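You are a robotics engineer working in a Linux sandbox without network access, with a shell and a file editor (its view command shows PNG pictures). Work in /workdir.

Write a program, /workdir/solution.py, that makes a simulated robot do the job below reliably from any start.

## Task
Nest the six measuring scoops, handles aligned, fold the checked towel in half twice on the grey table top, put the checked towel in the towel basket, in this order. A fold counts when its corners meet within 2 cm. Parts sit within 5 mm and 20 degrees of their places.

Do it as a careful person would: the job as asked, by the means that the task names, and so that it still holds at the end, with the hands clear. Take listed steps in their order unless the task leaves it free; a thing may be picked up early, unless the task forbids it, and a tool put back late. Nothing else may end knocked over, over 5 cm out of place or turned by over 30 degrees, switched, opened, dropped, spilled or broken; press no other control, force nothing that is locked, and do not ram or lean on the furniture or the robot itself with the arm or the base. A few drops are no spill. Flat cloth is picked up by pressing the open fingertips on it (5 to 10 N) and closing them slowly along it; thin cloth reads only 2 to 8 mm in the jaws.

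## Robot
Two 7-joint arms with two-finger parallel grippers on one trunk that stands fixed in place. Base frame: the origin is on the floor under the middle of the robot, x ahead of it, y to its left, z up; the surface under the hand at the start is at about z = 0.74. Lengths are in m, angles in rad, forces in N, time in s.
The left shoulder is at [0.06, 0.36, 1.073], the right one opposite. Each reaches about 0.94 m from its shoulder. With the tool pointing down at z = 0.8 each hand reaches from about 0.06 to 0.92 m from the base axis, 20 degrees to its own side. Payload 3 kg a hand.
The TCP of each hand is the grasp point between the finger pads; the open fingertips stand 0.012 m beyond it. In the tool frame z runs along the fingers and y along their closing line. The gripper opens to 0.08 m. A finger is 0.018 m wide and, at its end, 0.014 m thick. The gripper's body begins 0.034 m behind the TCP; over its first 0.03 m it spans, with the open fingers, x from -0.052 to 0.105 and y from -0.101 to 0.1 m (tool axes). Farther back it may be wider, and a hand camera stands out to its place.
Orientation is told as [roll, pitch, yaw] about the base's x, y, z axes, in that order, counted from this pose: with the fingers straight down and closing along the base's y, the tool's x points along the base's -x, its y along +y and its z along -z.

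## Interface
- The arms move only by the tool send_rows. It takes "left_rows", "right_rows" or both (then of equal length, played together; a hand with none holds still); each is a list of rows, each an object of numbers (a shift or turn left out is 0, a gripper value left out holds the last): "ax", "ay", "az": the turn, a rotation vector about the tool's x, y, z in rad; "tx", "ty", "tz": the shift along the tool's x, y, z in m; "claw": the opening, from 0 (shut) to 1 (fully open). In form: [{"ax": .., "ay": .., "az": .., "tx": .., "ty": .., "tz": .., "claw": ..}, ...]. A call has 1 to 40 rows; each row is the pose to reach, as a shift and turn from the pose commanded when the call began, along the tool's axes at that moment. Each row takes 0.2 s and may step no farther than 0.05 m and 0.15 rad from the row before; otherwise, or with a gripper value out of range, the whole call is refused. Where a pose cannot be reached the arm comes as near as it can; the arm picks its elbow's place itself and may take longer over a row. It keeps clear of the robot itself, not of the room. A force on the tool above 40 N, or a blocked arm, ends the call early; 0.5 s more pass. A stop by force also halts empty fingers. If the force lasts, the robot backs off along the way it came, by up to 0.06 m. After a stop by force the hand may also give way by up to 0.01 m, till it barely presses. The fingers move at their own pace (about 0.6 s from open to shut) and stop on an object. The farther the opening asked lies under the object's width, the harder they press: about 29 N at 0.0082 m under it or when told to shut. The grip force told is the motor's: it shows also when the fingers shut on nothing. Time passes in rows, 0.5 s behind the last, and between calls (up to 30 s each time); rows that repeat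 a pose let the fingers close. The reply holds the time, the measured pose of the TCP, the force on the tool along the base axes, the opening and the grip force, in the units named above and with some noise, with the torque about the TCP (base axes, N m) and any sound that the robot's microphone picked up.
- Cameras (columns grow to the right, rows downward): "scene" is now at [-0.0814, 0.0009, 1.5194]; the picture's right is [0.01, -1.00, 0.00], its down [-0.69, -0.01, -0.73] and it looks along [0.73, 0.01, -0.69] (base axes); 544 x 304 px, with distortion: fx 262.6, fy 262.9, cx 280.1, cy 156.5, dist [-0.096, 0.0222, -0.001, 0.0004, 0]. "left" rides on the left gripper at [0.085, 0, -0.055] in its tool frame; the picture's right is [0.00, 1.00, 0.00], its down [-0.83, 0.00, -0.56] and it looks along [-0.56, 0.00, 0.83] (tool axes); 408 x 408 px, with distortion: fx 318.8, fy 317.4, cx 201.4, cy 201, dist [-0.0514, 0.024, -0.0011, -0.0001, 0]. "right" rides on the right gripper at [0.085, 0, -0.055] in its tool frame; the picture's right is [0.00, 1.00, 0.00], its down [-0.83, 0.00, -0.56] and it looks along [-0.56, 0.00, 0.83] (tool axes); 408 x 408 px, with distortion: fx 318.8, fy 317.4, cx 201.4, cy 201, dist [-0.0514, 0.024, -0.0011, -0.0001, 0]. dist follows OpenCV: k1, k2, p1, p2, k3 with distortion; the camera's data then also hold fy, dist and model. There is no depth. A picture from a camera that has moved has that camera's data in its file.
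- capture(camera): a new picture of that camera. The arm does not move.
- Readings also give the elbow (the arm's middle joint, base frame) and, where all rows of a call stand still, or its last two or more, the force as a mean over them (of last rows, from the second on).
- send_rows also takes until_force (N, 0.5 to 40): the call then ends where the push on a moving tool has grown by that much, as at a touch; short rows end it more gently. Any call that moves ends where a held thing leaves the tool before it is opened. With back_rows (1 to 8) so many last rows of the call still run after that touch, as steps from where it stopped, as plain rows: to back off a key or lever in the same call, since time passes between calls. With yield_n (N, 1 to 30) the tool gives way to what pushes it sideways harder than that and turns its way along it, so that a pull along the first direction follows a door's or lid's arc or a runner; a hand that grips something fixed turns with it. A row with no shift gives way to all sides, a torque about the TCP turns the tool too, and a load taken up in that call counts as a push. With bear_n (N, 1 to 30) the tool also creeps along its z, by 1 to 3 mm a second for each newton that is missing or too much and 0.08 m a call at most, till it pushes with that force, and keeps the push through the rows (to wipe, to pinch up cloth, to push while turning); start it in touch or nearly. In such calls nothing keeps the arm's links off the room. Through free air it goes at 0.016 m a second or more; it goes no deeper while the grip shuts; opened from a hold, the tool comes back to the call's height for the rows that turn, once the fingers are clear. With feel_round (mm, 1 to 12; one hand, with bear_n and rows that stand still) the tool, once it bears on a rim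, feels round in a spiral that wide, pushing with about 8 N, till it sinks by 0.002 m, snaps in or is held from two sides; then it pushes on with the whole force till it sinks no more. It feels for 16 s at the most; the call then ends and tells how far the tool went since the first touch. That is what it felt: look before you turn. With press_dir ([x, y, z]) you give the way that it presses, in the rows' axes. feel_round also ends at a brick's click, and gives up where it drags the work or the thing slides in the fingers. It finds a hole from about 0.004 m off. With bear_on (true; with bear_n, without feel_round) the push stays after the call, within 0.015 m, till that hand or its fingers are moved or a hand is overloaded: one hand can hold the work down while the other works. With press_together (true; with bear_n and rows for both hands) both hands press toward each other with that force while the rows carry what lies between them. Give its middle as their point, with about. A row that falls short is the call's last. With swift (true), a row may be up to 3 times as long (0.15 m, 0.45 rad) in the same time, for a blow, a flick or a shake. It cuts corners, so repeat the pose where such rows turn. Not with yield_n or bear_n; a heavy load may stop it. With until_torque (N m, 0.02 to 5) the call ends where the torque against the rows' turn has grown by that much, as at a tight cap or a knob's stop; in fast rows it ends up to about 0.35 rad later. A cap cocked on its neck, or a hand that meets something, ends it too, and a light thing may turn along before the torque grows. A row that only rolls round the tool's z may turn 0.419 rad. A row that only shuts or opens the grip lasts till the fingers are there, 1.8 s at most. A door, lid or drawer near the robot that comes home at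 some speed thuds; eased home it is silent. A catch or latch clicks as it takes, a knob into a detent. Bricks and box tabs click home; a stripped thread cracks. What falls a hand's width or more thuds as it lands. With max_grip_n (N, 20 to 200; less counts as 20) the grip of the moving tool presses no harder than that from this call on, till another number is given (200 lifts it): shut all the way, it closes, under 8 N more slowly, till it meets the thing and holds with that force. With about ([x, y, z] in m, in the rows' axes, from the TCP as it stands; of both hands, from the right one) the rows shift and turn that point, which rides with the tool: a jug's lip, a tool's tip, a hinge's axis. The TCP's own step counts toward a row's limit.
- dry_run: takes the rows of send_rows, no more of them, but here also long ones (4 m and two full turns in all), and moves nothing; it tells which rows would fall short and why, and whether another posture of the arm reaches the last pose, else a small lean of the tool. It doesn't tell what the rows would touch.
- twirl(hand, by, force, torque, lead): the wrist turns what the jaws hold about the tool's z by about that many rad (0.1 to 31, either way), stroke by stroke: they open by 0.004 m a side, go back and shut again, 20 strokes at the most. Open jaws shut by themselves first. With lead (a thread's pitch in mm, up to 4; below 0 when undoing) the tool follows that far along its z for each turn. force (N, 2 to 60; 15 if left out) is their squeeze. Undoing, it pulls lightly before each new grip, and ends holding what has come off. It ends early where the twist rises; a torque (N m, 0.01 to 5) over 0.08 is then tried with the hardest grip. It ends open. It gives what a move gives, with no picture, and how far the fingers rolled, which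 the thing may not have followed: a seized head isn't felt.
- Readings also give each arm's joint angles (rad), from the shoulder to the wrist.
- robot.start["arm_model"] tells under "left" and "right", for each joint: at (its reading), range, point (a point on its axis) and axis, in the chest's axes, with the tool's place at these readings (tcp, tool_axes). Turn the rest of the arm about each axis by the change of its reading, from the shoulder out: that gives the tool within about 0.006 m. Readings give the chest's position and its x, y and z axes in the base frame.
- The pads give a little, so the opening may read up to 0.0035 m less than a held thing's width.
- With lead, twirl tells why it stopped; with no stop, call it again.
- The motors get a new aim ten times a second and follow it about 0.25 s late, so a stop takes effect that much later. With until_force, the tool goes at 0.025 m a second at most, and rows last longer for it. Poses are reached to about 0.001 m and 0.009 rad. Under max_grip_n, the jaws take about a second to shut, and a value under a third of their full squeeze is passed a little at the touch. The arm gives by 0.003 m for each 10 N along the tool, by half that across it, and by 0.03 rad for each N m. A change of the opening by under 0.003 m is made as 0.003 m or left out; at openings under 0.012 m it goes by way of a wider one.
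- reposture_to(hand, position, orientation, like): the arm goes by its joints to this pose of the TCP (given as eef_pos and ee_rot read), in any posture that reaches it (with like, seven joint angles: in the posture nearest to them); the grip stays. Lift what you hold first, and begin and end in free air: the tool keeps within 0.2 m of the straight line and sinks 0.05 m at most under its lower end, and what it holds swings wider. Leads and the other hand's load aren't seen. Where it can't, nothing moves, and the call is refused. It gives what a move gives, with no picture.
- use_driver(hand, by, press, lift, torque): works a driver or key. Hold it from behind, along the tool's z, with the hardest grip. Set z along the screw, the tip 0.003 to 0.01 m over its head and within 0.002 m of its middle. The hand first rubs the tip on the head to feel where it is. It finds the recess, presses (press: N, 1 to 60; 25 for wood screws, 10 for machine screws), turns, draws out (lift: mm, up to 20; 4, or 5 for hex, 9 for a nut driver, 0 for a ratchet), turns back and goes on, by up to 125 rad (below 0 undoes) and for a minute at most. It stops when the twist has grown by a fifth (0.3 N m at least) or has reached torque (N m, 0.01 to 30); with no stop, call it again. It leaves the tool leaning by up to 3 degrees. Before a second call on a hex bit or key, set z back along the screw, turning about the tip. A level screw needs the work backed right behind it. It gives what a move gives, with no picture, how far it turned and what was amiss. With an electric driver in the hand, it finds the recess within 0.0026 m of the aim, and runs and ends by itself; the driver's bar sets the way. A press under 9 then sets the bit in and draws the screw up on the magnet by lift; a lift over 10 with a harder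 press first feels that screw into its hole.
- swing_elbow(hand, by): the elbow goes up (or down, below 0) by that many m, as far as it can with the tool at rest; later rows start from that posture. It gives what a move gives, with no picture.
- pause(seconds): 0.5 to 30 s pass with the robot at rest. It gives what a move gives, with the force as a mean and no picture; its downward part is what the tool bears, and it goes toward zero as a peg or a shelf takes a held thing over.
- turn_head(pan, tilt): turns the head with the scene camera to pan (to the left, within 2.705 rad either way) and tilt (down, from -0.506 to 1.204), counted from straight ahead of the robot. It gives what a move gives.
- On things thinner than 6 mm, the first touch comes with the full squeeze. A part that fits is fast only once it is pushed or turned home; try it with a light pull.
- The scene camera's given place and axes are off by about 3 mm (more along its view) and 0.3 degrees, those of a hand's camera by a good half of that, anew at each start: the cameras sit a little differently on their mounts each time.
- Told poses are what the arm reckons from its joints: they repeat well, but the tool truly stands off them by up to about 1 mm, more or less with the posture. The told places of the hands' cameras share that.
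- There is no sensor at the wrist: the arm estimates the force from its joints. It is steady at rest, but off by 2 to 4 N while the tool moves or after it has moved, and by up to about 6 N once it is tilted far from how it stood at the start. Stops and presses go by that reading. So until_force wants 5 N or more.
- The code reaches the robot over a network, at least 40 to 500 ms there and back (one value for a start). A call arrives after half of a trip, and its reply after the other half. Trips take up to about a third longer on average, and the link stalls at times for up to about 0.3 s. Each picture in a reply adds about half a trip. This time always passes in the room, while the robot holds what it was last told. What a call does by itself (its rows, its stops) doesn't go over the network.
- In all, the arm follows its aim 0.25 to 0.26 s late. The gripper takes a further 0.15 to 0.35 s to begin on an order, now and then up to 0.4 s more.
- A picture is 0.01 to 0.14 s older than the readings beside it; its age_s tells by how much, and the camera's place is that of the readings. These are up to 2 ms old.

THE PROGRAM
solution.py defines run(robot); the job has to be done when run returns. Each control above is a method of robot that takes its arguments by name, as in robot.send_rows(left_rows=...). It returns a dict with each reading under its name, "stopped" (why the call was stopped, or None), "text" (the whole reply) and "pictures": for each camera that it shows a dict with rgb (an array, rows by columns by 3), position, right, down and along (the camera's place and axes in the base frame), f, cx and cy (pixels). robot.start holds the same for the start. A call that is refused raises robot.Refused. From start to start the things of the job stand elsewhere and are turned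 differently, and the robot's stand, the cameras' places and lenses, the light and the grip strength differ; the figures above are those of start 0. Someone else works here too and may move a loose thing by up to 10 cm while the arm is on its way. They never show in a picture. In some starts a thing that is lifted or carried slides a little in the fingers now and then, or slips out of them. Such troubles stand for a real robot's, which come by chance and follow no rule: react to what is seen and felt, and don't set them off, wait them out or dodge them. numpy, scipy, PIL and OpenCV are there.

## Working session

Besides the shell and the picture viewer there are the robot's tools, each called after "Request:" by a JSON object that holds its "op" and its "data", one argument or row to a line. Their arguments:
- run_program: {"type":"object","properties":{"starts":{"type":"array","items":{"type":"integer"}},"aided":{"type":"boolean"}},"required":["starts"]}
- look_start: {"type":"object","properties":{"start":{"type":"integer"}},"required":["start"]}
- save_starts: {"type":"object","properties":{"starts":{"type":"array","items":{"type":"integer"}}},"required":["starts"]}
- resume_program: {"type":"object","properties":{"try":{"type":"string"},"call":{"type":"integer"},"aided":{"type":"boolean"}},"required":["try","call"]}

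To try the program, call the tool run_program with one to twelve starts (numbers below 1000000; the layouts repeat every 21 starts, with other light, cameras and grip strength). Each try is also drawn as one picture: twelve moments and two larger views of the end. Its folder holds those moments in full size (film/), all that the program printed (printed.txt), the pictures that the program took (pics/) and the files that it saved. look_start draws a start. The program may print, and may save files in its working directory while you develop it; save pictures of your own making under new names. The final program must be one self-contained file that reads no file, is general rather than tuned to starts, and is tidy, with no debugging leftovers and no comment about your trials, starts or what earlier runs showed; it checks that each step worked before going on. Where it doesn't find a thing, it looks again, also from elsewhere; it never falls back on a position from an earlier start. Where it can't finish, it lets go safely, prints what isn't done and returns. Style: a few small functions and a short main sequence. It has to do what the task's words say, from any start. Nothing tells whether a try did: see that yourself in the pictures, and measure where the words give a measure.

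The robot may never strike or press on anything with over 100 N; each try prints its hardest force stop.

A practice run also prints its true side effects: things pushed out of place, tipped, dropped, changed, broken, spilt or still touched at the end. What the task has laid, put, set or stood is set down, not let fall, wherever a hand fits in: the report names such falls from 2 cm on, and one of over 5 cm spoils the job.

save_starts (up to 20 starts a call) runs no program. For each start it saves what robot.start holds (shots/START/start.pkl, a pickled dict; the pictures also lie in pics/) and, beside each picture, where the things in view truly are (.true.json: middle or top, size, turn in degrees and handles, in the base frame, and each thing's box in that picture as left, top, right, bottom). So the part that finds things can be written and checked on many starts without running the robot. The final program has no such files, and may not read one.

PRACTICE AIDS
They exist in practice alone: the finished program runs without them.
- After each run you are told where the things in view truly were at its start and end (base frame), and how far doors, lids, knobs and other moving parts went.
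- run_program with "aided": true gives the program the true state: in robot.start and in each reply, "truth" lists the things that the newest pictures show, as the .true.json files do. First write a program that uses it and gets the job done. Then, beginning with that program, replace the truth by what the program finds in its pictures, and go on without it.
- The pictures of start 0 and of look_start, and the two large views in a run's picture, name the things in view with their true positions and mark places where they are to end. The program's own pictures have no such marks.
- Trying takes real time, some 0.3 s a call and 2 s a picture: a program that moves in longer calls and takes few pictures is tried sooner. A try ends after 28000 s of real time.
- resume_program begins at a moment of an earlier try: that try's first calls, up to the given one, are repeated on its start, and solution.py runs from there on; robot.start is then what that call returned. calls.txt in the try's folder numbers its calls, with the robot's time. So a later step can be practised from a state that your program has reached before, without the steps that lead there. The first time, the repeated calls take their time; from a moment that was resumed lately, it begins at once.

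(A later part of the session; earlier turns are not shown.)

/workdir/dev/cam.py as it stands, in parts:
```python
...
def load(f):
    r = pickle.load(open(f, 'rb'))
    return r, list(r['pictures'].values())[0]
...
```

View /workdir/dev/m.png

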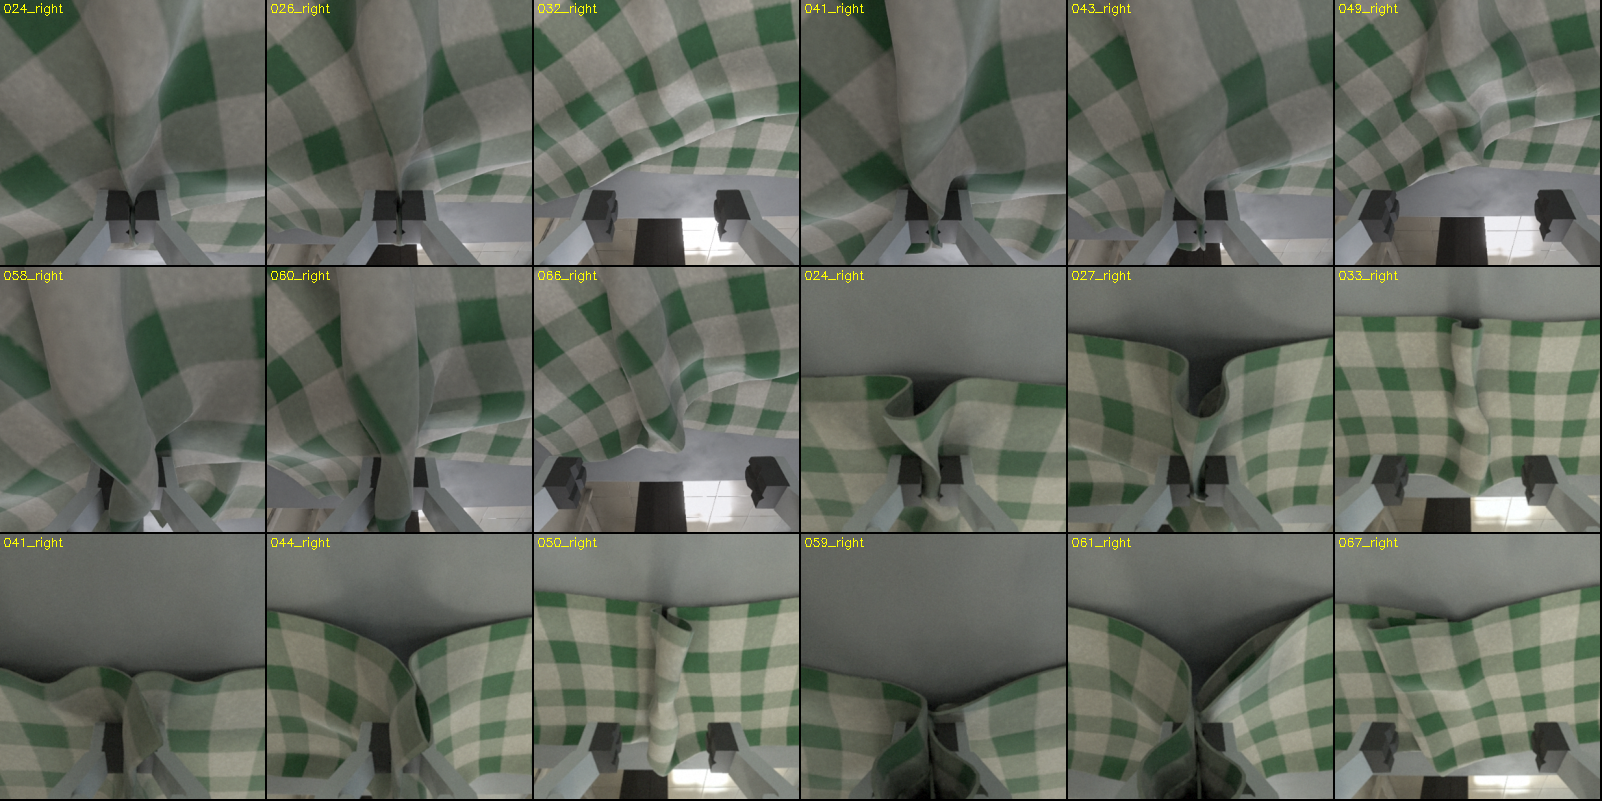

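```bash
cd /workdir && ls . dev runs && cat dev/lib0.py
```

```text
.:
dev
pics
runs
shots
solution.py
start0

dev:
build.py
cam.py
e1.py
e2.py
e3.py
e4.py
e5.py
e6.py
e7.py
ik.py
left_a.png
lib0.py
list.py
m.png
mont.py
right_a.png
scenes_a.png
scenes_b.png
show.sh

runs:
002_start1
004_start2
005_start0
006_start0
007_start0
008_start0
009_start0
010_start0
011_start0
012_start0
013_start0
013_start21
import pickle, time
import cv2
import numpy as np
from scipy.spatial.transform import Rotation as Rot, Slerp

DOWN = np.diag([-1.0, 1.0, -1.0])
np.set_printoptions(precision=4, suppress=True, linewidth=160)

def rpy(roll=0, pitch=0, yaw=0):
    return Rot.from_euler('xyz', [roll, pitch, yaw]).as_matrix() @ DOWN

class Bot:
    def __init__(self, robot):
        self.robot = robot
        self.last = robot.start
        self.n = 0
        self.log = []
    def call(self, name, **kw):
        r = getattr(self.robot, name)(**kw)
        if 'left_eef_pos' in r:
            self.last = r
        if r.get('stopped'):
            print('STOP', name, r['stopped'])
        return r
    def pose(self, h):
        return np.array(self.last[h + '_eef_pos']), rpy(*self.last[h + '_ee_rot'])
    def info(self, h, tag=''):
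        r = self.last
        print(tag, 't=%.1f' % r['clock'], h, r[h + '_eef_pos'], r[h + '_ee_rot'], 'F', r[h + '_force'], 'w', r[h + '_grip_width'], r[h + '_gripper_force'], 'elb', r[h + '_elbow'], 'q', r[h + '_joint angles'])
    def rows(self, h, poses):
        p0, R0 = self.pose(h)
        out = []
        for p, R, claw in poses:
            t = R0.T @ (np.asarray(p) - p0)
            a = Rot.from_matrix(R0.T @ R).as_rotvec()
            row = dict(zip(('tx', 'ty', 'tz', 'ax', 'ay', 'az'), map(float, [*t, *a])))
            if claw is not None:
                row['claw'] = float(claw)
            out.append(row)
        return out
    def play(self, paths, **kw):
        n = max(len(v) for v in paths.values())
        paths = {h: v + [v[-1]] * (n - len(v)) for h, v in paths.items()}
        r = None
        for i in range(0, n, 40):
            r = self.call('send_rows', **{h + '_rows': self.rows(h, v[i:i + 40]) for h, v in paths.items()}, **kw)
            if r['stopped']:
                break
        return r
    def line(self, a, b, n, claw=None):
        s = Slerp([0, 1], Rot.from_matrix([a[1], b[1]]))
        return [(np.asarray(a[0]) + (np.asarray(b[0]) - a[0]) * (i / n), s(i / n).as_matrix(), claw) for i in range(1, n + 1)]
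    def steps(self, a, b, step):
        return int(max(1, np.ceil(np.linalg.norm(np.asarray(b[0]) - a[0]) / step), np.ceil(Rot.from_matrix(a[1].T @ b[1]).magnitude() / 0.13)))
    def go(self, step=0.04, claw=None, opts={}, **goals):
        # goals: hand=[(p,R),...]
        goals = {h: (g if isinstance(g, list) else [g]) for h, g in goals.items()}
        cur = {h: self.pose(h) for h in goals}
        paths = {h: [] for h in goals}
        for k in range(max(len(g) for g in goals.values())):
            nxt = {h: g[min(k, len(g) - 1)] for h, g in goals.items()}
            n = max(self.steps(cur[h], nxt[h], step) for h in goals)
            for h in goals:
                paths[h] += self.line(cur[h], nxt[h], n, claw)
            cur = nxt
        return self.play(paths, **opts)
    def grip(self, hands, claw, n=1, **kw):
        return self.call('send_rows', **{h + '_rows': [{'claw': float(c)} for c in (np.linspace(self.last[h + '_grip_width'] / 0.08, claw, n + 1)[1:].clip(0, 1))] for h in hands}, **kw)
    def look(self, cam, tag=''):
        r = self.call('capture', camera=cam)
        pic = r['pictures'][cam]
        self.n += 1
        with open('v%02d_%s_%s.pkl' % (self.n, cam, tag), 'wb') as f:
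            pickle.dump({k: v for k, v in r.items()}, f)
        return pic
    def truth(self, name):
        for t in self.last.get('truth', []):
            if t['name'].startswith(name):
                return t

def tw(b, tag=''):
    t=b.truth('checked')
    if t:
        c=np.array(t['own_corners'])
        d=lambda i,j: round(1000*np.linalg.norm(c[i]-c[j]))
        print('  ',tag,'towel', t['own_corners'], t['top_z'], t['lies_open'], 'd03 %d d12 %d d01 %d d23 %d d02 %d d13 %d'%(d(0,3),d(1,2),d(0,1),d(2,3),d(0,2),d(1,3)), {k:v for k,v in t.items() if k not in ('own_corners','top_z','lies_open','name','box','corners','centre')})
        return c
def brief(b,hs,tag=''):
    r=b.last
    print(tag,'t=%.1f'%r['clock'],*[(h[0],r[h+'_eef_pos'],r[h+'_ee_rot'],'F',r[h+'_force'],'w',r[h+'_grip_width']) for h in hs])
def pinch(b, spec, opening=0.04, force=8, z=0.762, n=10):
    # spec: hand -> (xy, R, shift_xy)
    b.go(claw=opening/0.08, **{h:([*s[0],z+0.04],s[1]) for h,s in spec.items()})
    b.go(step=0.02, **{h:([*s[0],z],s[1]) for h,s in spec.items()})
    b.call('send_rows', bear_n=force, **{h+'_rows':[{}]*8 for h in spec})
    brief(b,spec,'pressed')
    b.play({h:[(b.pose(h)[0],s[1],None)]*4 for h,s in spec.items()},bear_n=force)
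    brief(b,spec,'levelled')
    paths={}
    for h,s in spec.items():
        p,R=b.pose(h)
        paths[h]=[(p+np.array([*s[2],0])*min(1,i/n),s[1],max(0,opening/0.08*(1-i/n))) for i in range(1,n+3)]
    b.play(paths,bear_n=force)
    brief(b,spec,'pinched')
    if b.last['stopped']:
        b.call('send_rows', **{h+'_rows':[{'claw':0.0}]*3 for h in spec})
        brief(b,spec,'again')

def rot(axis,a): return Rot.from_rotvec(np.array(axis,float)*a).as_matrix()
def slide(b,h,at,yaw0,to,yaw1,force=6):
    b.go(claw=1,**{h:[([*at,0.80],rpy(yaw=yaw0)),([*at,0.765],rpy(yaw=yaw0))]})
    b.call('send_rows', bear_n=force, **{h+'_rows':[{}]*8})
    p,R=b.pose(h)
    b.play({h:b.line((p,R),([*to,p[2]],rpy(yaw=yaw1)),24)},bear_n=force)
    b.go(**{h:(b.pose(h)[0]+[0,0,0.06],b.pose(h)[1])})
def fold1(b,m=0.02,op=0.05):
    H=('left','right')
    c = tw(b)
    A=(c[0,:2]+c[3,:2])/2; B=(c[1,:2]+c[2,:2])/2
    u=(A-B)/np.linalg.norm(A-B); yaw=np.arctan2(-u[0],u[1])
    Y=1.55
    pinch(b,{'left':(A-m*u,rpy(yaw=yaw+Y),0*u),'right':(B+m*u,rpy(yaw=yaw-Y),0*u)},opening=op,force=8)
    half=np.linalg.norm(b.pose('left')[0]-b.pose('right')[0])/2
    yc=(A+B)[1]/2
    def both(x,z,pitch):
        Ry=rot([0,1,0],pitch)
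        return {'left':([x,yc+half,z],Ry@rpy(yaw=Y)),'right':([x,yc-half,z],Ry@rpy(yaw=-Y))}
    b.go(step=0.03,**{h:[(b.pose(h)[0]+[0,0,0.16],b.pose(h)[1]),both(0.76,0.91,0.0)[h]] for h in H})
    b.go(step=0.02,**both(0.575,0.762,-0.25))
    b.grip(H,0.4,n=3)
    b.go(step=0.015,**{h:[(b.pose(h)[0]+[-0.035,0,0.0],b.pose(h)[1]),(b.pose(h)[0]+[-0.04,0,0.04],b.pose(h)[1])] for h in H})
    return tw(b,'fold1')
def variant(robot):
    import zlib
    keys={KEYS}
    return keys.get(tuple(robot.start['left_eef_pos']),0)
```

```bash
cd /workdir && cat dev/cam.py dev/mont.py dev/show.sh dev/build.py && cat dev/e7.py && cat dev/e6.py
```

```text
import numpy as np, cv2, pickle, json
def project(pic, P):
    d = np.asarray(P, float) - pic['position']
    z = d @ pic['along']
    zz = np.maximum(z, 1e-3)
    x, y = d @ pic['right'] / zz, d @ pic['down'] / zz
    k1, k2, p1, p2, k3 = pic['dist']
    r2 = x * x + y * y
    s = 1 + r2 * (k1 + r2 * (k2 + r2 * k3))
    u = pic['cx'] + pic['f'] * (x * s + 2 * p1 * x * y + p2 * (r2 + 2 * x * x))
    v = pic['cy'] + pic['fy'] * (y * s + p1 * (r2 + 2 * y * y) + 2 * p2 * x * y)
    bad = (z < 1e-2) | (r2 > 2.5)
    return np.stack([np.where(bad, -1e3, u), np.where(bad, -1e3, v)], -1)
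def ortho(pic, x0, x1, y0, y1, z, res, img=None):
    # image: up = +x, left = +y
    xs = np.arange(x1, x0, -res); ys = np.arange(y1, y0, -res)
    X, Y = np.meshgrid(xs, ys, indexing='ij')
    uv = project(pic, np.stack([X, Y, np.full_like(X, z)], -1)).astype(np.float32)
    return cv2.remap(pic['rgb'] if img is None else img, uv[..., 0], uv[..., 1], cv2.INTER_LINEAR)
def load(f):
    r = pickle.load(open(f, 'rb'))
    return r, list(r['pictures'].values())[0]
def loadpng(f):
    p = json.load(open(f[:-4] + '.json'))
    p = {k: (np.array(v) if isinstance(v, list) else v) for k, v in p.items()}
    p['rgb'] = cv2.imread(f)[:, :, ::-1].copy()
    return p
import sys,cv2,numpy as np,glob
out,cols,sc=sys.argv[1],int(sys.argv[2]),float(sys.argv[3])
ims=[]
S=int(408*sc)
for f in sys.argv[4:]:
    im=cv2.imread(f)
    if im.shape[:2]==(304,544): im=im[30:274,150:394]
    k=S/max(im.shape[:2])
    im=cv2.resize(im,None,fx=k,fy=k,interpolation=cv2.INTER_CUBIC if k>1 else cv2.INTER_AREA)
    im=(255*(im/255.)**0.8).astype(np.uint8)
    cv2.putText(im,f.split('/')[-1][:-4],(3,12),0,0.4,(0,255,255),1)
    ims.append(cv2.copyMakeBorder(im,0,S+2-im.shape[0],0,S+2-im.shape[1],0))
while len(ims)%cols: ims.append(np.zeros_like(ims[0]))
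cv2.imwrite(out,np.vstack([np.hstack(ims[i:i+cols]) for i in range(0,len(ims),cols)]))
#!/bin/bash
# show.sh rundir cols scale
d=$1; python3 /workdir/dev/mont.py /workdir/dev/m.png ${2:-4} ${3:-0.75} $(ls $d/pics/*.png | grep -v /000_)
import sys,pickle,glob
keys={tuple(pickle.load(open(f,'rb'))['left_eef_pos']):int(f.split('/')[-2]) for f in glob.glob('/workdir/shots/*/start.pkl')}
s=open('/workdir/dev/lib0.py').read().replace('{KEYS}',repr(keys))+open(sys.argv[1]).read()
open('/workdir/solution.py','w').write(s)
def run(robot):
    b = Bot(robot)
    k=variant(robot)
    c=fold1(b)
    b.go(left=([0.5,0.3,0.95],rpy()),right=([0.62,-0.2,0.85],rpy()))
    trials={0:[(0.04,8,10),(0.06,5,20),(0.08,8,10)],21:[(0.05,12,10),(0.035,6,10),(0.06,8,3)]}[k]
    R=rpy(yaw=3.14)
    b.go(right=([0.66,-0.06,0.85],rpy(yaw=1.57)))
    for op,f,n in trials:
        c=tw(b)
        at=np.array([c[:,0].mean()-0.035,c[:,1].mean()])
        print('TRIAL',op,f,n)
        b.go(right=([*at,0.83],R))
        pinch(b,{'right':(at,R,np.zeros(2))},opening=op,force=f,n=n)
        tw(b); b.look('right')
        b.go(step=0.02,right=([*at,0.80],R))
        brief(b,['right']); tw(b); b.look('right')
        b.go(step=0.02,right=([*at,0.76],R))
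        b.call('send_rows', bear_n=5, right_rows=[{}]*4)
        b.grip(['right'],min(1,op/0.08+0.1),n=6,bear_n=5)
        b.go(step=0.02,right=([*at,0.83],R))
        b.look('right')
def rot(axis,a): return Rot.from_rotvec(np.array(axis,float)*a).as_matrix()
def slide(b,h,at,yaw0,to,yaw1,force=6):
    b.go(claw=1,**{h:[([*at,0.80],rpy(yaw=yaw0)),([*at,0.765],rpy(yaw=yaw0))]})
    b.call('send_rows', bear_n=force, **{h+'_rows':[{}]*8})
    p,R=b.pose(h)
    b.play({h:b.line((p,R),([*to,p[2]],rpy(yaw=yaw1)),24)},bear_n=force)
    b.go(**{h:(b.pose(h)[0]+[0,0,0.06],b.pose(h)[1])})
def run(robot):
    b = Bot(robot)
    H=('left','right')
    c=tw(b)
    A=(c[0,:2]+c[3,:2])/2; B=(c[1,:2]+c[2,:2])/2
    v=(B-A)/np.linalg.norm(A-B); yaw=np.arctan2(v[1],v[0]); u=np.array([-v[1],v[0]])
    m=0.016; op=0.06; Y=1.57; W=0.152
    E=(A+B)/2-W*u
    def RR(h,lean,yaw=0,pitch=0):
        s=1 if h=='left' else -1
        return rot([0,0,1],yaw)@rot([0,1,0],pitch)@rot([1,0,0],-s*lean)@rpy(yaw=-s*Y)
    b.go(left=([*(E+(W+0.05)*u),0.9],RR('left',0.2,yaw)),right=([*(E-0.05*u),0.9],RR('right',0.2,yaw)))
    b.info('left'); b.info('right')
    M=E+W/2*u
    for lean in (0,0.1,0.2,0.3):
        for sp in (0.125,0.11,0.095):
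            t=robot.dry_run(**{h+'_rows':b.rows(h,[([*(M+s*sp/2*u),0.76],RR(h,lean,yaw),None)]) for h,s in zip(H,(1,-1))})['text']
            print(lean,sp,t[:200].replace('\n',' | '))
    lean=0.2
    spec={'left':(E+(W-m)*u,RR('left',lean,yaw),0*u),'right':(E+m*u,RR('right',lean,yaw),0*u)}
    pinch(b,spec,opening=op,force=8)
    b.info('left'); b.info('right')
    tw(b); b.look('scene'); b.look('left'); b.look('right')
    half=np.linalg.norm(b.pose('left')[0]-b.pose('right')[0])/2
    yc=-0.03
    def both(x,z,pitch):
        return {'left':([x,yc+half,z],RR('left',lean,0,pitch)),'right':([x,yc-half,z],RR('right',lean,0,pitch))}
    b.go(step=0.02,**{h:(b.pose(h)[0]+[0,0,0.2],b.pose(h)[1]) for h in H})
    b.go(step=0.02,**both(0.81,0.97,-0.25))
    brief(b,H,'up')
    b.look('scene'); c=tw(b)
    if max(c[:,2])<0.745: return
    b.go(step=0.015,**both(0.56,0.765,-0.2))
    brief(b,H,'over')
    b.look('left'); tw(b)
    b.grip(H,0.5,n=3)
    b.look('left'); tw(b)
    b.go(step=0.01,**{h:[(b.pose(h)[0]+[-0.03,0,0.0],b.pose(h)[1]),(b.pose(h)[0]+[-0.04,0,0.04],b.pose(h)[1])] for h in H})
    b.go(left=([0.5,0.3,1.0],rpy()),right=([0.64,-0.05,0.95],rpy(pitch=0.3)),claw=1)
    b.look('right'); c=tw(b)
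```

View /workdir/start0/pics/000_scene.png

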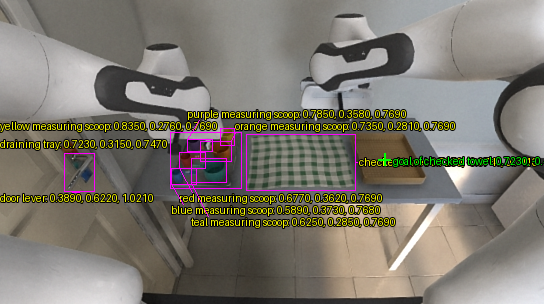

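```bash
cd /workdir && ls runs/013_start21/pics runs/012_start0/pics && cat runs/013_start21/printed.txt | cut -c1-260 && dev/show.sh runs/013_start21 3 1.1
```

```text
runs/012_start0/pics:
029_right.json
029_right.png
051_scene.json
051_scene.png
052_left.json
052_left.png
053_right.json
053_right.png
056_scene.json
056_scene.png
058_left.json
058_left.png
061_left.json
061_left.png
065_right.json
065_right.png

runs/013_start21/pics:
000_left.json
000_left.png
000_right.json
000_right.png
000_scene.json
000_scene.png
024_right.json
024_right.png
027_right.json
027_right.png
033_right.json
033_right.png
041_right.json
041_right.png
044_right.json
044_right.png
050_right.json
050_right.png
059_right.json
059_right.png
061_right.json
061_right.png
067_right.json
067_right.png
    towel [[0.55, 0.135, 0.741], [0.577, -0.287, 0.741], [0.893, -0.277, 0.741], [0.866, 0.145, 0.742]] 0.743 1.0 d03 316 d12 316 d01 423 d23 423 d02 536 d13 520 {}
pressed t=8.1 ('l', [0.7102, 0.1198, 0.7547], [-0.003, 0.0, 1.614], 'F', [-0.6, 0.1, 8.0], 'w', 0.0501) ('r', [0.7341, -0.2629, 0.7536], [-0.003, -0.005, -1.484], 'F', [0.8, 2.2, 6.2], 'w', 0.0501)
levelled t=9.5 ('l', [0.7102, 0.1198, 0.7547], [-0.003, 0.0, 1.614], 'F', [-0.4, -0.1, 7.9], 'w', 0.0501) ('r', [0.7344, -0.2626, 0.7536], [-0.002, 0.002, -1.491], 'F', [1.2, 1.2, 7.6], 'w', 0.0501)
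pinched t=18.9 ('l', [0.7107, 0.1196, 0.7547], [-0.002, 0.0, 1.616], 'F', [-2.4, -2.6, 8.1], 'w', 0.0029) ('r', [0.7346, -0.2626, 0.7536], [0.004, -0.004, -1.484], 'F', [1.2, 1.6, 6.9], 'w', 0.0026)
   fold1 towel [[0.713, 0.147, 0.741], [0.713, -0.276, 0.741], [0.719, -0.287, 0.743], [0.72, 0.136, 0.743]] 0.756 0.53 d03 13 d12 13 d01 423 d23 423 d02 434 d13 412 {}
    towel [[0.713, 0.147, 0.741], [0.713, -0.276, 0.741], [0.719, -0.287, 0.743], [0.72, 0.136, 0.743]] 0.756 0.53 d03 13 d12 13 d01 423 d23 423 d02 434 d13 412 {}
TRIAL 0.05 12 10
pressed t=42.5 ('r', [0.6829, -0.0691, 0.754], [0.002, 0.005, -3.14], 'F', [-1.1, 0.3, 12.1], 'w', 0.0495)
levelled t=44.0 ('r', [0.683, -0.0691, 0.7541], [0.0, 0.004, 3.135], 'F', [1.8, 1.9, 11.4], 'w', 0.0497)
pinched t=48.4 ('r', [0.6836, -0.0688, 0.7541], [-0.003, -0.002, 3.138], 'F', [0.7, 0.5, 13.8], 'w', 0.0085)
    towel [[0.725, 0.126, 0.741], [0.725, -0.253, 0.741], [0.732, -0.263, 0.743], [0.732, 0.113, 0.743]] 0.778 0.47 d03 15 d12 12 d01 379 d23 376 d02 389 d13 366 {}
 t=50.0 ('r', [0.679, -0.0712, 0.7934], [0.0, -0.007, -3.14], 'F', [0.2, 0.6, 0.5], 'w', 0.0069)
    towel [[0.727, 0.113, 0.741], [0.729, -0.245, 0.741], [0.74, -0.249, 0.742], [0.735, 0.097, 0.742]] 0.805 0.44 d03 18 d12 12 d01 358 d23 346 d02 362 d13 342 {}
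    towel [[0.724, 0.123, 0.741], [0.728, -0.257, 0.741], [0.739, -0.261, 0.742], [0.733, 0.108, 0.743]] 0.78 0.47 d03 18 d12 12 d01 380 d23 369 d02 384 d13 365 {}
TRIAL 0.035 6 10
pressed t=62.2 ('r', [0.6955, -0.0717, 0.7546], [0.002, 0.0, 3.136], 'F', [0.0, -0.2, 4.9], 'w', 0.0351)
levelled t=63.7 ('r', [0.6958, -0.0716, 0.7545], [0.0, 0.004, -3.14], 'F', [0.1, 0.2, 6.1], 'w', 0.0351)
pinched t=66.8 ('r', [0.696, -0.0714, 0.7547], [-0.007, -0.005, 3.136], 'F', [0.7, 1.0, 6.0], 'w', 0.004)
    towel [[0.735, 0.108, 0.741], [0.737, -0.243, 0.741], [0.748, -0.246, 0.742], [0.742, 0.091, 0.742]] 0.786 0.45 d03 18 d12 11 d01 351 d23 337 d02 354 d13 334 {}
 t=68.3 ('r', [0.6957, -0.0719, 0.7966], [0.003, -0.007, -3.14], 'F', [0.0, 2.5, 1.4], 'w', 0.004)
    towel [[0.74, 0.093, 0.741], [0.739, -0.23, 0.741], [0.75, -0.234, 0.742], [0.747, 0.075, 0.742]] 0.817 0.42 d03 19 d12 12 d01 323 d23 309 d02 327 d13 305 {}
    towel [[0.739, 0.093, 0.741], [0.737, -0.238, 0.741], [0.748, -0.242, 0.742], [0.747, 0.076, 0.742]] 0.786 0.43 d03 19 d12 12 d01 331 d23 318 d02 335 d13 314 {}
TRIAL 0.06 8 3
pressed t=82.0 ('r', [0.7079, -0.0767, 0.7542], [0.002, 0.004, -3.141], 'F', [0.6, 0.5, 7.7], 'w', 0.0601)
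levelled t=83.4 ('r', [0.7079, -0.0767, 0.7542], [0.002, 0.004, -3.141], 'F', [0.6, 0.5, 7.7], 'w', 0.0601)
pinched t=86.3 ('r', [0.7087, -0.0765, 0.7543], [-0.002, -0.003, 3.138], 'F', [0.0, 0.5, 8.0], 'w', 0.0042)
    towel [[0.757, 0.062, 0.741], [0.755, -0.205, 0.741], [0.767, -0.206, 0.742], [0.761, 0.043, 0.742]] 0.793 0.38 d03 19 d12 12 d01 267 d23 249 d02 268 d13 248 {}
 t=87.8 ('r', [0.7064, -0.0794, 0.7959], [0.0, -0.005, 3.138], 'F', [1.0, -0.3, -0.1], 'w', 0.0042)
    towel [[0.761, 0.047, 0.741], [0.762, -0.193, 0.741], [0.774, -0.193, 0.742], [0.765, 0.027, 0.743]] 0.832 0.36 d03 20 d12 12 d01 240 d23 220 d02 240 d13 220 {}
```

View /workdir/dev/m.png

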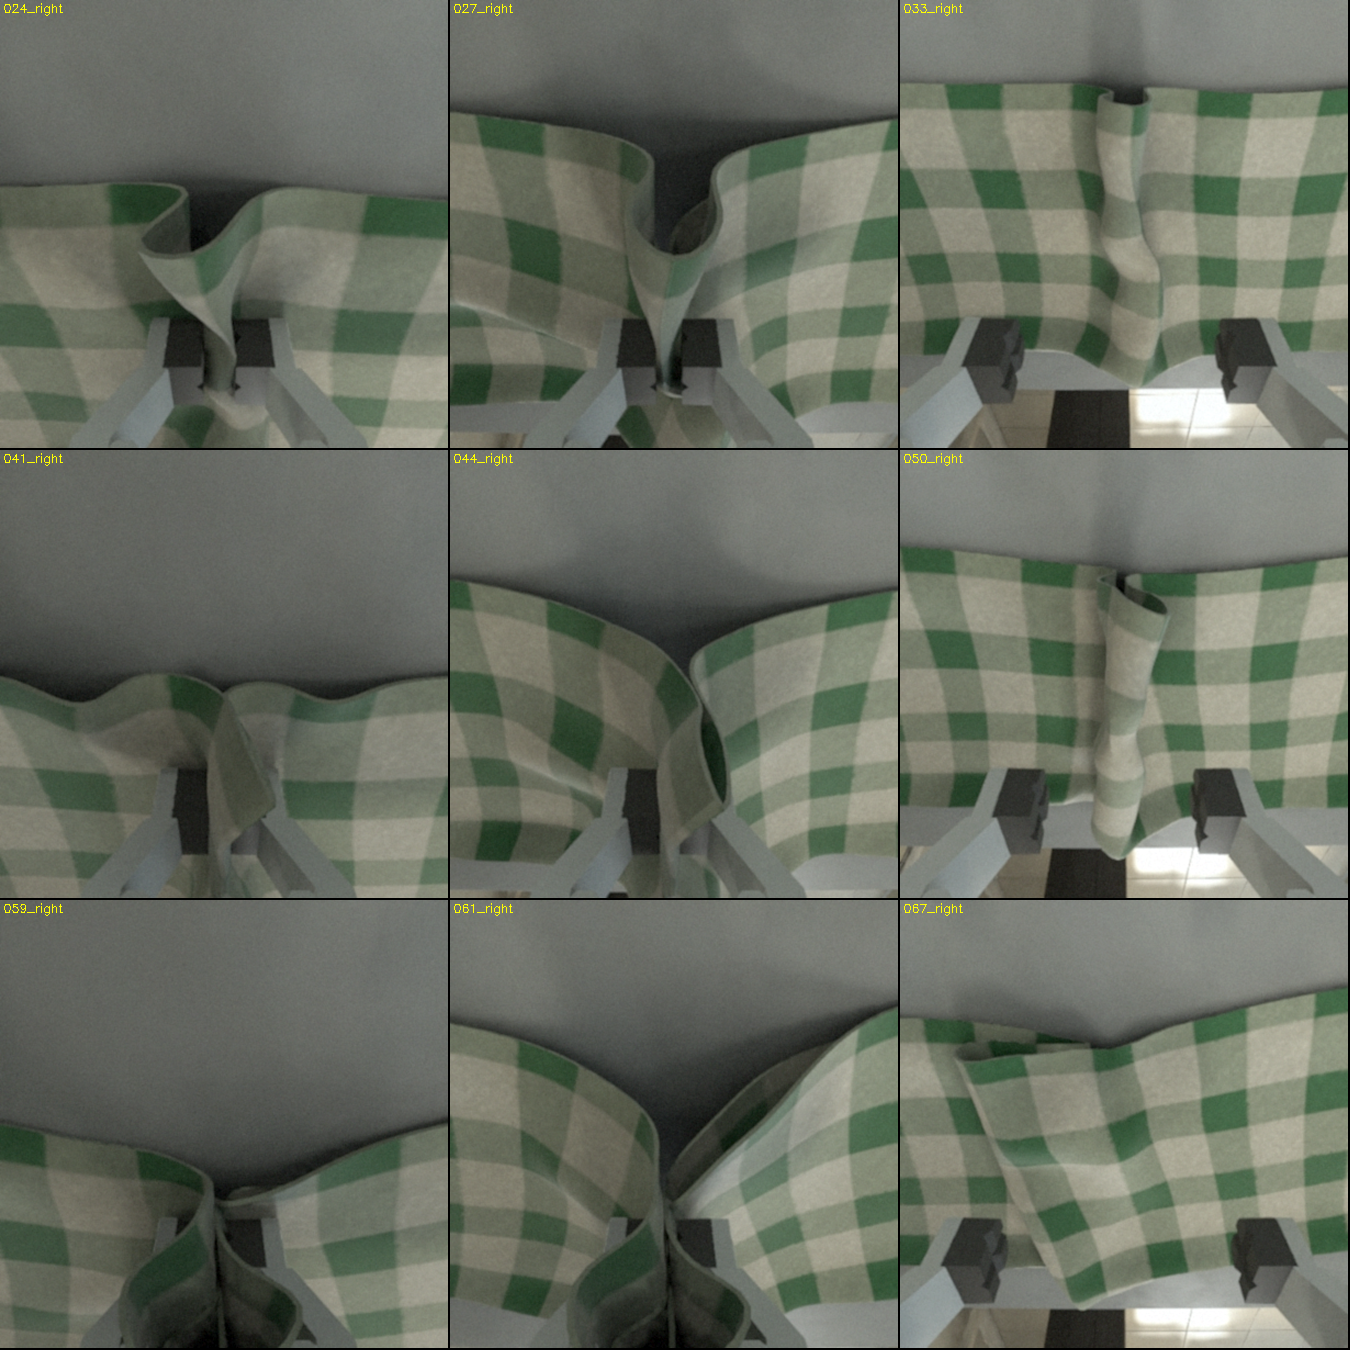

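```bash
cd /workdir && cat shots/0/pics/000_scene.true.json | python3 -c "
import json,sys
d=json.load(sys.stdin)
for t in (d if isinstance(d,list) else d.get('things',d)): print(t)
"; ls shots/0 shots/0/pics; cat dev/list.py; python3 dev/list.py | head -45
```

```text
{'name': 'orange measuring scoop', 'centre': [0.735, 0.281, 0.769], 'size': [0.126, 0.078, 0.05], 'yaw': 90.0, 'tilt': 0, 'foot_top_z': [0.744, 0.794], 'box': [200, 141, 231, 161]}
{'name': 'yellow measuring scoop', 'centre': [0.835, 0.276, 0.769], 'size': [0.118, 0.067, 0.05], 'yaw': 90.0, 'tilt': 0, 'foot_top_z': [0.744, 0.794], 'box': [220, 128, 234, 145]}
{'name': 'purple measuring scoop', 'centre': [0.785, 0.358, 0.769], 'size': [0.111, 0.057, 0.049], 'yaw': -90.0, 'tilt': 0, 'foot_top_z': [0.744, 0.793], 'box': [187, 139, 212, 151]}
{'name': 'red measuring scoop', 'centre': [0.677, 0.362, 0.769], 'size': [0.103, 0.046, 0.049], 'yaw': -90.0, 'tilt': 0, 'foot_top_z': [0.744, 0.793], 'box': [179, 152, 205, 168]}
{'name': 'blue measuring scoop', 'centre': [0.589, 0.373, 0.768], 'size': [0.096, 0.036, 0.049], 'yaw': -90.0, 'tilt': 0, 'foot_top_z': [0.744, 0.793], 'box': [171, 168, 196, 184]}
{'name': 'checked towel', 'centre': [0.725, -0.074, 0.741], 'corners': [[0.577, -0.287, 0.741], [0.893, -0.277, 0.741], [0.866, 0.145, 0.742], [0.55, 0.135, 0.741]], 'top_z': 0.743, 'own_corners': [[0.55, 0.135, 0.741], [0.577, -0.287, 0.741], [0.893, -0.277, 0.741], [0.866, 0.145, 0.742]], 'lies_open': 1.0, 'box': [246, 134, 355, 190]}
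{'name': 'grey table top', 'top': [0.78, -0.06, 0.74], 'size': [1.26, 0.515], 'yaw': -90.0}
{'name': 'towel basket', 'top': [0.723, -0.44, 0.744], 'size': [0.244, 0.274], 'yaw': -90.0}
{'name': 'teal measuring scoop', 'centre': [0.625, 0.285, 0.769], 'size': [0.133, 0.088, 0.05], 'yaw': 90.0, 'tilt': 0, 'foot_top_z': [0.744, 0.794], 'box': [191, 158, 226, 182]}
{'name': 'door lever', 'centre': [0.389, 0.622, 1.021], 'handles': [[0.358, 0.544, 1.022]], 'moves': 'turns', 'axis': [0.0, -1.0, 0.0], 'pivot': [0.428, 0.602, 1.02], 'now': -0.0, 'shut_open': [0.0, 40.0], 'box': [64, 153, 94, 191]}
{'name': 'draining tray', 'centre': [0.723, 0.315, 0.747], 'size': [0.24, 0.33, 0.014], 'yaw': -90.0, 'tilt': 0, 'foot_top_z': [0.74, 0.754], 'box': [170, 132, 241, 188]}
shots/0:
pics
start.pkl

shots/0/pics:
000_left.json
000_left.png
000_left.true.json
000_right.json
000_right.png
000_right.true.json
000_scene.json
000_scene.png
000_scene.true.json
import json,sys,pickle
for s in range(0,24):
    th={}
    for c in ['scene','left','right']:
        for t in json.load(open(f'shots/{s}/pics/000_{c}.true.json'))['things']:
            th[t['name']]=t
    d=pickle.load(open(f'shots/{s}/start.pkl','rb'))
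    print('== start',s, d['left_eef_pos'],d['right_eef_pos'],d['head pan, tilt'])
    for n,t in sorted(th.items(), key=lambda k:('scoop' not in k[0], -k[1].get('size',[0])[0])):
        if 'corners' in t: print('  ',n,t['centre'],[c[:2] for c in t['own_corners']],t['top_z'])
        else: print('  ',n[:14],t.get('centre',t.get('top')),t.get('size'),t.get('yaw'))
== start 0 [0.4762, 0.2614, 1.0292] [0.5698, -0.1527, 1.0682] [0.01, 0.756]
   teal measuring [0.625, 0.285, 0.769] [0.133, 0.088, 0.05] 90.0
   orange measuri [0.735, 0.281, 0.769] [0.126, 0.078, 0.05] 90.0
   yellow measuri [0.835, 0.276, 0.769] [0.118, 0.067, 0.05] 90.0
   purple measuri [0.785, 0.358, 0.769] [0.111, 0.057, 0.049] -90.0
   red measuring  [0.677, 0.362, 0.769] [0.103, 0.046, 0.049] -90.0
   blue measuring [0.589, 0.373, 0.768] [0.096, 0.036, 0.049] -90.0
   grey table top [0.78, -0.06, 0.74] [1.26, 0.515] -90.0
   towel basket [0.723, -0.44, 0.744] [0.244, 0.274] -90.0
   draining tray [0.723, 0.315, 0.747] [0.24, 0.33, 0.014] -90.0
   checked towel [0.725, -0.074, 0.741] [[0.55, 0.135], [0.577, -0.287], [0.893, -0.277], [0.866, 0.145]] 0.743
   door lever [0.389, 0.622, 1.021] None None
== start 1 [0.4907, 0.2857, 1.0174] [0.5758, -0.1532, 1.071] [0.066, 0.78]
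   teal measuring [0.625, 0.235, 0.769] [0.133, 0.088, 0.05] 90.0
   orange measuri [0.735, 0.231, 0.769] [0.126, 0.078, 0.05] 90.0
   yellow measuri [0.835, 0.226, 0.769] [0.118, 0.067, 0.05] 90.0
   purple measuri [0.785, 0.308, 0.769] [0.111, 0.057, 0.049] -90.0
   red measuring  [0.677, 0.312, 0.769] [0.103, 0.046, 0.049] -90.0
   blue measuring [0.589, 0.323, 0.768] [0.096, 0.036, 0.049] -90.0
   grey table top [0.78, -0.11, 0.74] [1.26, 0.515] -90.0
   towel basket [0.723, -0.49, 0.744] [0.244, 0.274] -90.0
   draining tray [0.723, 0.265, 0.747] [0.24, 0.33, 0.014] -90.0
   checked towel [0.723, -0.104, 0.741] [[0.556, 0.112], [0.567, -0.311], [0.883, -0.314], [0.872, 0.11]] 0.743
   door lever [0.389, 0.572, 1.021] None None
== start 2 [0.6202, 0.2949, 1.0283] [0.5663, -0.1588, 1.0674] [0.012, 0.759]
   teal measuring [0.625, 0.235, 0.769] [0.133, 0.088, 0.05] 90.0
   orange measuri [0.735, 0.231, 0.769] [0.126, 0.078, 0.05] 90.0
   yellow measuri [0.835, 0.226, 0.769] [0.118, 0.067, 0.05] 90.0
   purple measuri [0.785, 0.308, 0.769] [0.111, 0.057, 0.049] -90.0
   red measuring  [0.677, 0.312, 0.769] [0.103, 0.046, 0.049] -90.0
   blue measuring [0.589, 0.323, 0.768] [0.096, 0.036, 0.049] -90.0
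   grey table top [0.78, -0.11, 0.74] [1.26, 0.515] -90.0
   towel basket [0.723, -0.49, 0.744] [0.244, 0.274] -90.0
   draining tray [0.723, 0.265, 0.747] [0.24, 0.33, 0.014] -90.0
   checked towel [0.782, -0.121, 0.741] [[0.616, 0.095], [0.626, -0.328], [0.942, -0.331], [0.932, 0.092]] 0.743
   door lever [0.389, 0.572, 1.021] None None
== start 3 [0.4798, 0.2867, 0.9917] [0.524, -0.1438, 1.0271] [-0.056, 0.805]
   teal measuring [0.625, 0.285, 0.769] [0.133, 0.088, 0.05] 90.0
   orange measuri [0.735, 0.281, 0.769] [0.126, 0.078, 0.05] 90.0
   yellow measuri [0.835, 0.276, 0.769] [0.118, 0.067, 0.05] 90.0
   purple measuri [0.785, 0.358, 0.769] [0.111, 0.057, 0.049] -90.0
   red measuring  [0.677, 0.362, 0.769] [0.103, 0.046, 0.049] -90.0
   blue measuring [0.589, 0.373, 0.768] [0.096, 0.036, 0.049] -90.0
   grey table top [0.78, -0.06, 0.74] [1.26, 0.515] -90.0
   towel basket [0.723, -0.44, 0.744] [0.244, 0.274] -90.0Traceback (most recent call last):
  File "/workdir/dev/list.py", line 10, in <module>
    if 'corners' in t: print('  ',n,t['centre'],[c[:2] for c in t['own_corners']],t['top_z'])
                       ~~~~~^^^^^^^^^^^^^^^^^^^^^^^^^^^^^^^^^^^^^^^^^^^^^^^^^^^^^^^^^^^^^^^^^
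BrokenPipeError: [Errno 32] Broken pipe
```

```bash
cd /workdir && python3 - <<'E'
import json,pickle,numpy as np
for s in range(0,21):
    th={}
    for c in ['scene','left','right']:
        for t in json.load(open(f'shots/{s}/pics/000_{c}.true.json'))['things']:
            th[t['name']]=t
    c=np.array(th['checked towel']['own_corners'])[:,:2]
    A=(c[0]+c[3])/2;B=(c[1]+c[2])/2
    u=(A-B)/np.linalg.norm(A-B)
    print(s,'yt',th['grey table top']['top'][1],'A',A,'B',B,'yaw %.1f'%np.degrees(np.arctan2(-u[0],u[1])),'rl %.3f rr %.3f'%(np.linalg.norm(A-.02*u-[.06,.36]),np.linalg.norm(B+.02*u-[.06,-.36])), 'basket',th['towel basket']['top'],th['towel basket']['yaw'])
E
cat dev/ik.py
```

```text
0 yt -0.06 A [0.708 0.14 ] B [ 0.735 -0.282] yaw 3.7 rl 0.692 rr 0.681 basket [0.723, -0.44, 0.744] -90.0
1 yt -0.11 A [0.714 0.111] B [ 0.725  -0.3125] yaw 1.5 rl 0.708 rr 0.668 basket [0.723, -0.49, 0.744] -90.0
2 yt -0.11 A [0.774  0.0935] B [ 0.784  -0.3295] yaw 1.4 rl 0.770 rr 0.725 basket [0.723, -0.49, 0.744] -90.0
3 yt -0.06 A [0.706 0.174] B [ 0.739 -0.248] yaw 4.5 rl 0.680 rr 0.690 basket [0.723, -0.44, 0.744] -90.0
4 yt -0.11 A [0.687 0.082] B [ 0.714 -0.34 ] yaw 3.7 rl 0.695 rr 0.654 basket [0.723, -0.49, 0.744] -90.0
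5 yt -0.06 A [0.7755 0.151 ] B [ 0.772  -0.2725] yaw -0.5 rl 0.751 rr 0.720 basket [0.723, -0.44, 0.744] -90.0
6 yt -0.01 A [0.6725 0.201 ] B [ 0.7185 -0.2195] yaw 6.2 rl 0.640 rr 0.676 basket [0.723, -0.39, 0.744] -90.0
import pickle, numpy as np
from scipy.spatial.transform import Rotation as Rot
from scipy.optimize import least_squares
D=pickle.load(open('/workdir/shots/0/start.pkl','rb'))
AM=D['arm_model']; CH=np.array([0,0,1.073])
DOWN=np.diag([-1.,1,-1])
def rod(a,t):
    K=np.array([[0,-a[2],a[1]],[a[2],0,-a[0]],[-a[1],a[0],0]])
    return np.eye(3)+np.sin(t)*K+(1-np.cos(t))*K@K
def fk(h,q):
    m=AM[h]; R=np.eye(3); p=np.zeros(3); pts=[];axs=[]
    for i in range(7):
        a=np.array(m['axis'][i]); a/=np.linalg.norm(a); c=np.array(m['point'][i])
        pts.append(R@c+p+CH); axs.append(R@a)
        Ri=rod(a,q[i]-m['at'][i]); p=p+R@(c-Ri@c); R=R@Ri
    return R@np.array(m['tcp'])+p+CH, R@np.array(m['tool_axes']).T, np.array(pts), np.array(axs)
def ik(h,P,Rt,q0,iters=60):
    rng=np.array(AM[h]['range']); q=np.array(q0,float)
    for k in range(iters):
        p,R,pts,axs=fk(h,q)
        e=np.r_[P-p,0.3*Rot.from_matrix(Rt@R.T).as_rotvec()]
        if np.linalg.norm(e)<3e-4: break
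        J=np.vstack([np.cross(axs,p-pts).T,0.3*axs.T])
        free=np.ones(7,bool)
        for _ in range(3):
            Jf=J*free
            dq=Jf.T@np.linalg.solve(Jf@Jf.T+1e-4*np.eye(6),e)
            bad=((q<=rng[:,0]+1e-6)&(dq<0))|((q>=rng[:,1]-1e-6)&(dq>0))
            if not bad.any(): break
            free&=~bad
        dq*=min(1,0.4/max(1e-9,np.abs(dq).max()))
        q=np.clip(q+dq,rng[:,0],rng[:,1])
    return q,np.linalg.norm(e),pts[3]
def tilt(h,az,th,yaw):
    # fingers lean toward azimuth az by th
    ax=np.array([np.sin(az),-np.cos(az),0])
    return rod(ax,th)@rod([0,0,1],yaw)@DOWN
if __name__=='__main__':
    np.set_printoptions(precision=2,suppress=True,linewidth=160)
    h='left'
    for y in (0.26,0.08,-0.04):
      for az in (0,-0.785):
        for cam in (1,-1):
          out=[]
          q=np.array([0.312, 0.649, 0.14, 2.068, -0.201, 0.435, 0.606])
          P=np.array([0.51,y,0.745])
          for f in np.linspace(0,1,6):
              q,e,el=ik(h,P,tilt(h,az,0,f*(az+cam*1.57)),q)
          for th in np.radians(np.arange(0,91,5)):
              q,e,el=ik(h,P,tilt(h,az,th,az+cam*1.57),q)
              if e>1e-3: break
              if round(np.degrees(th))%15==0 and th>0.4: out.append((round(np.degrees(th)),el,q))
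          print('y',y,'az',az,'cam','in' if cam>0 else 'out','max',round(np.degrees(th)))
          for o in out[:3]: print('     ',*o)Traceback (most recent call last):
  File "<stdin>", line 10, in <module>
KeyError: 'top'
```

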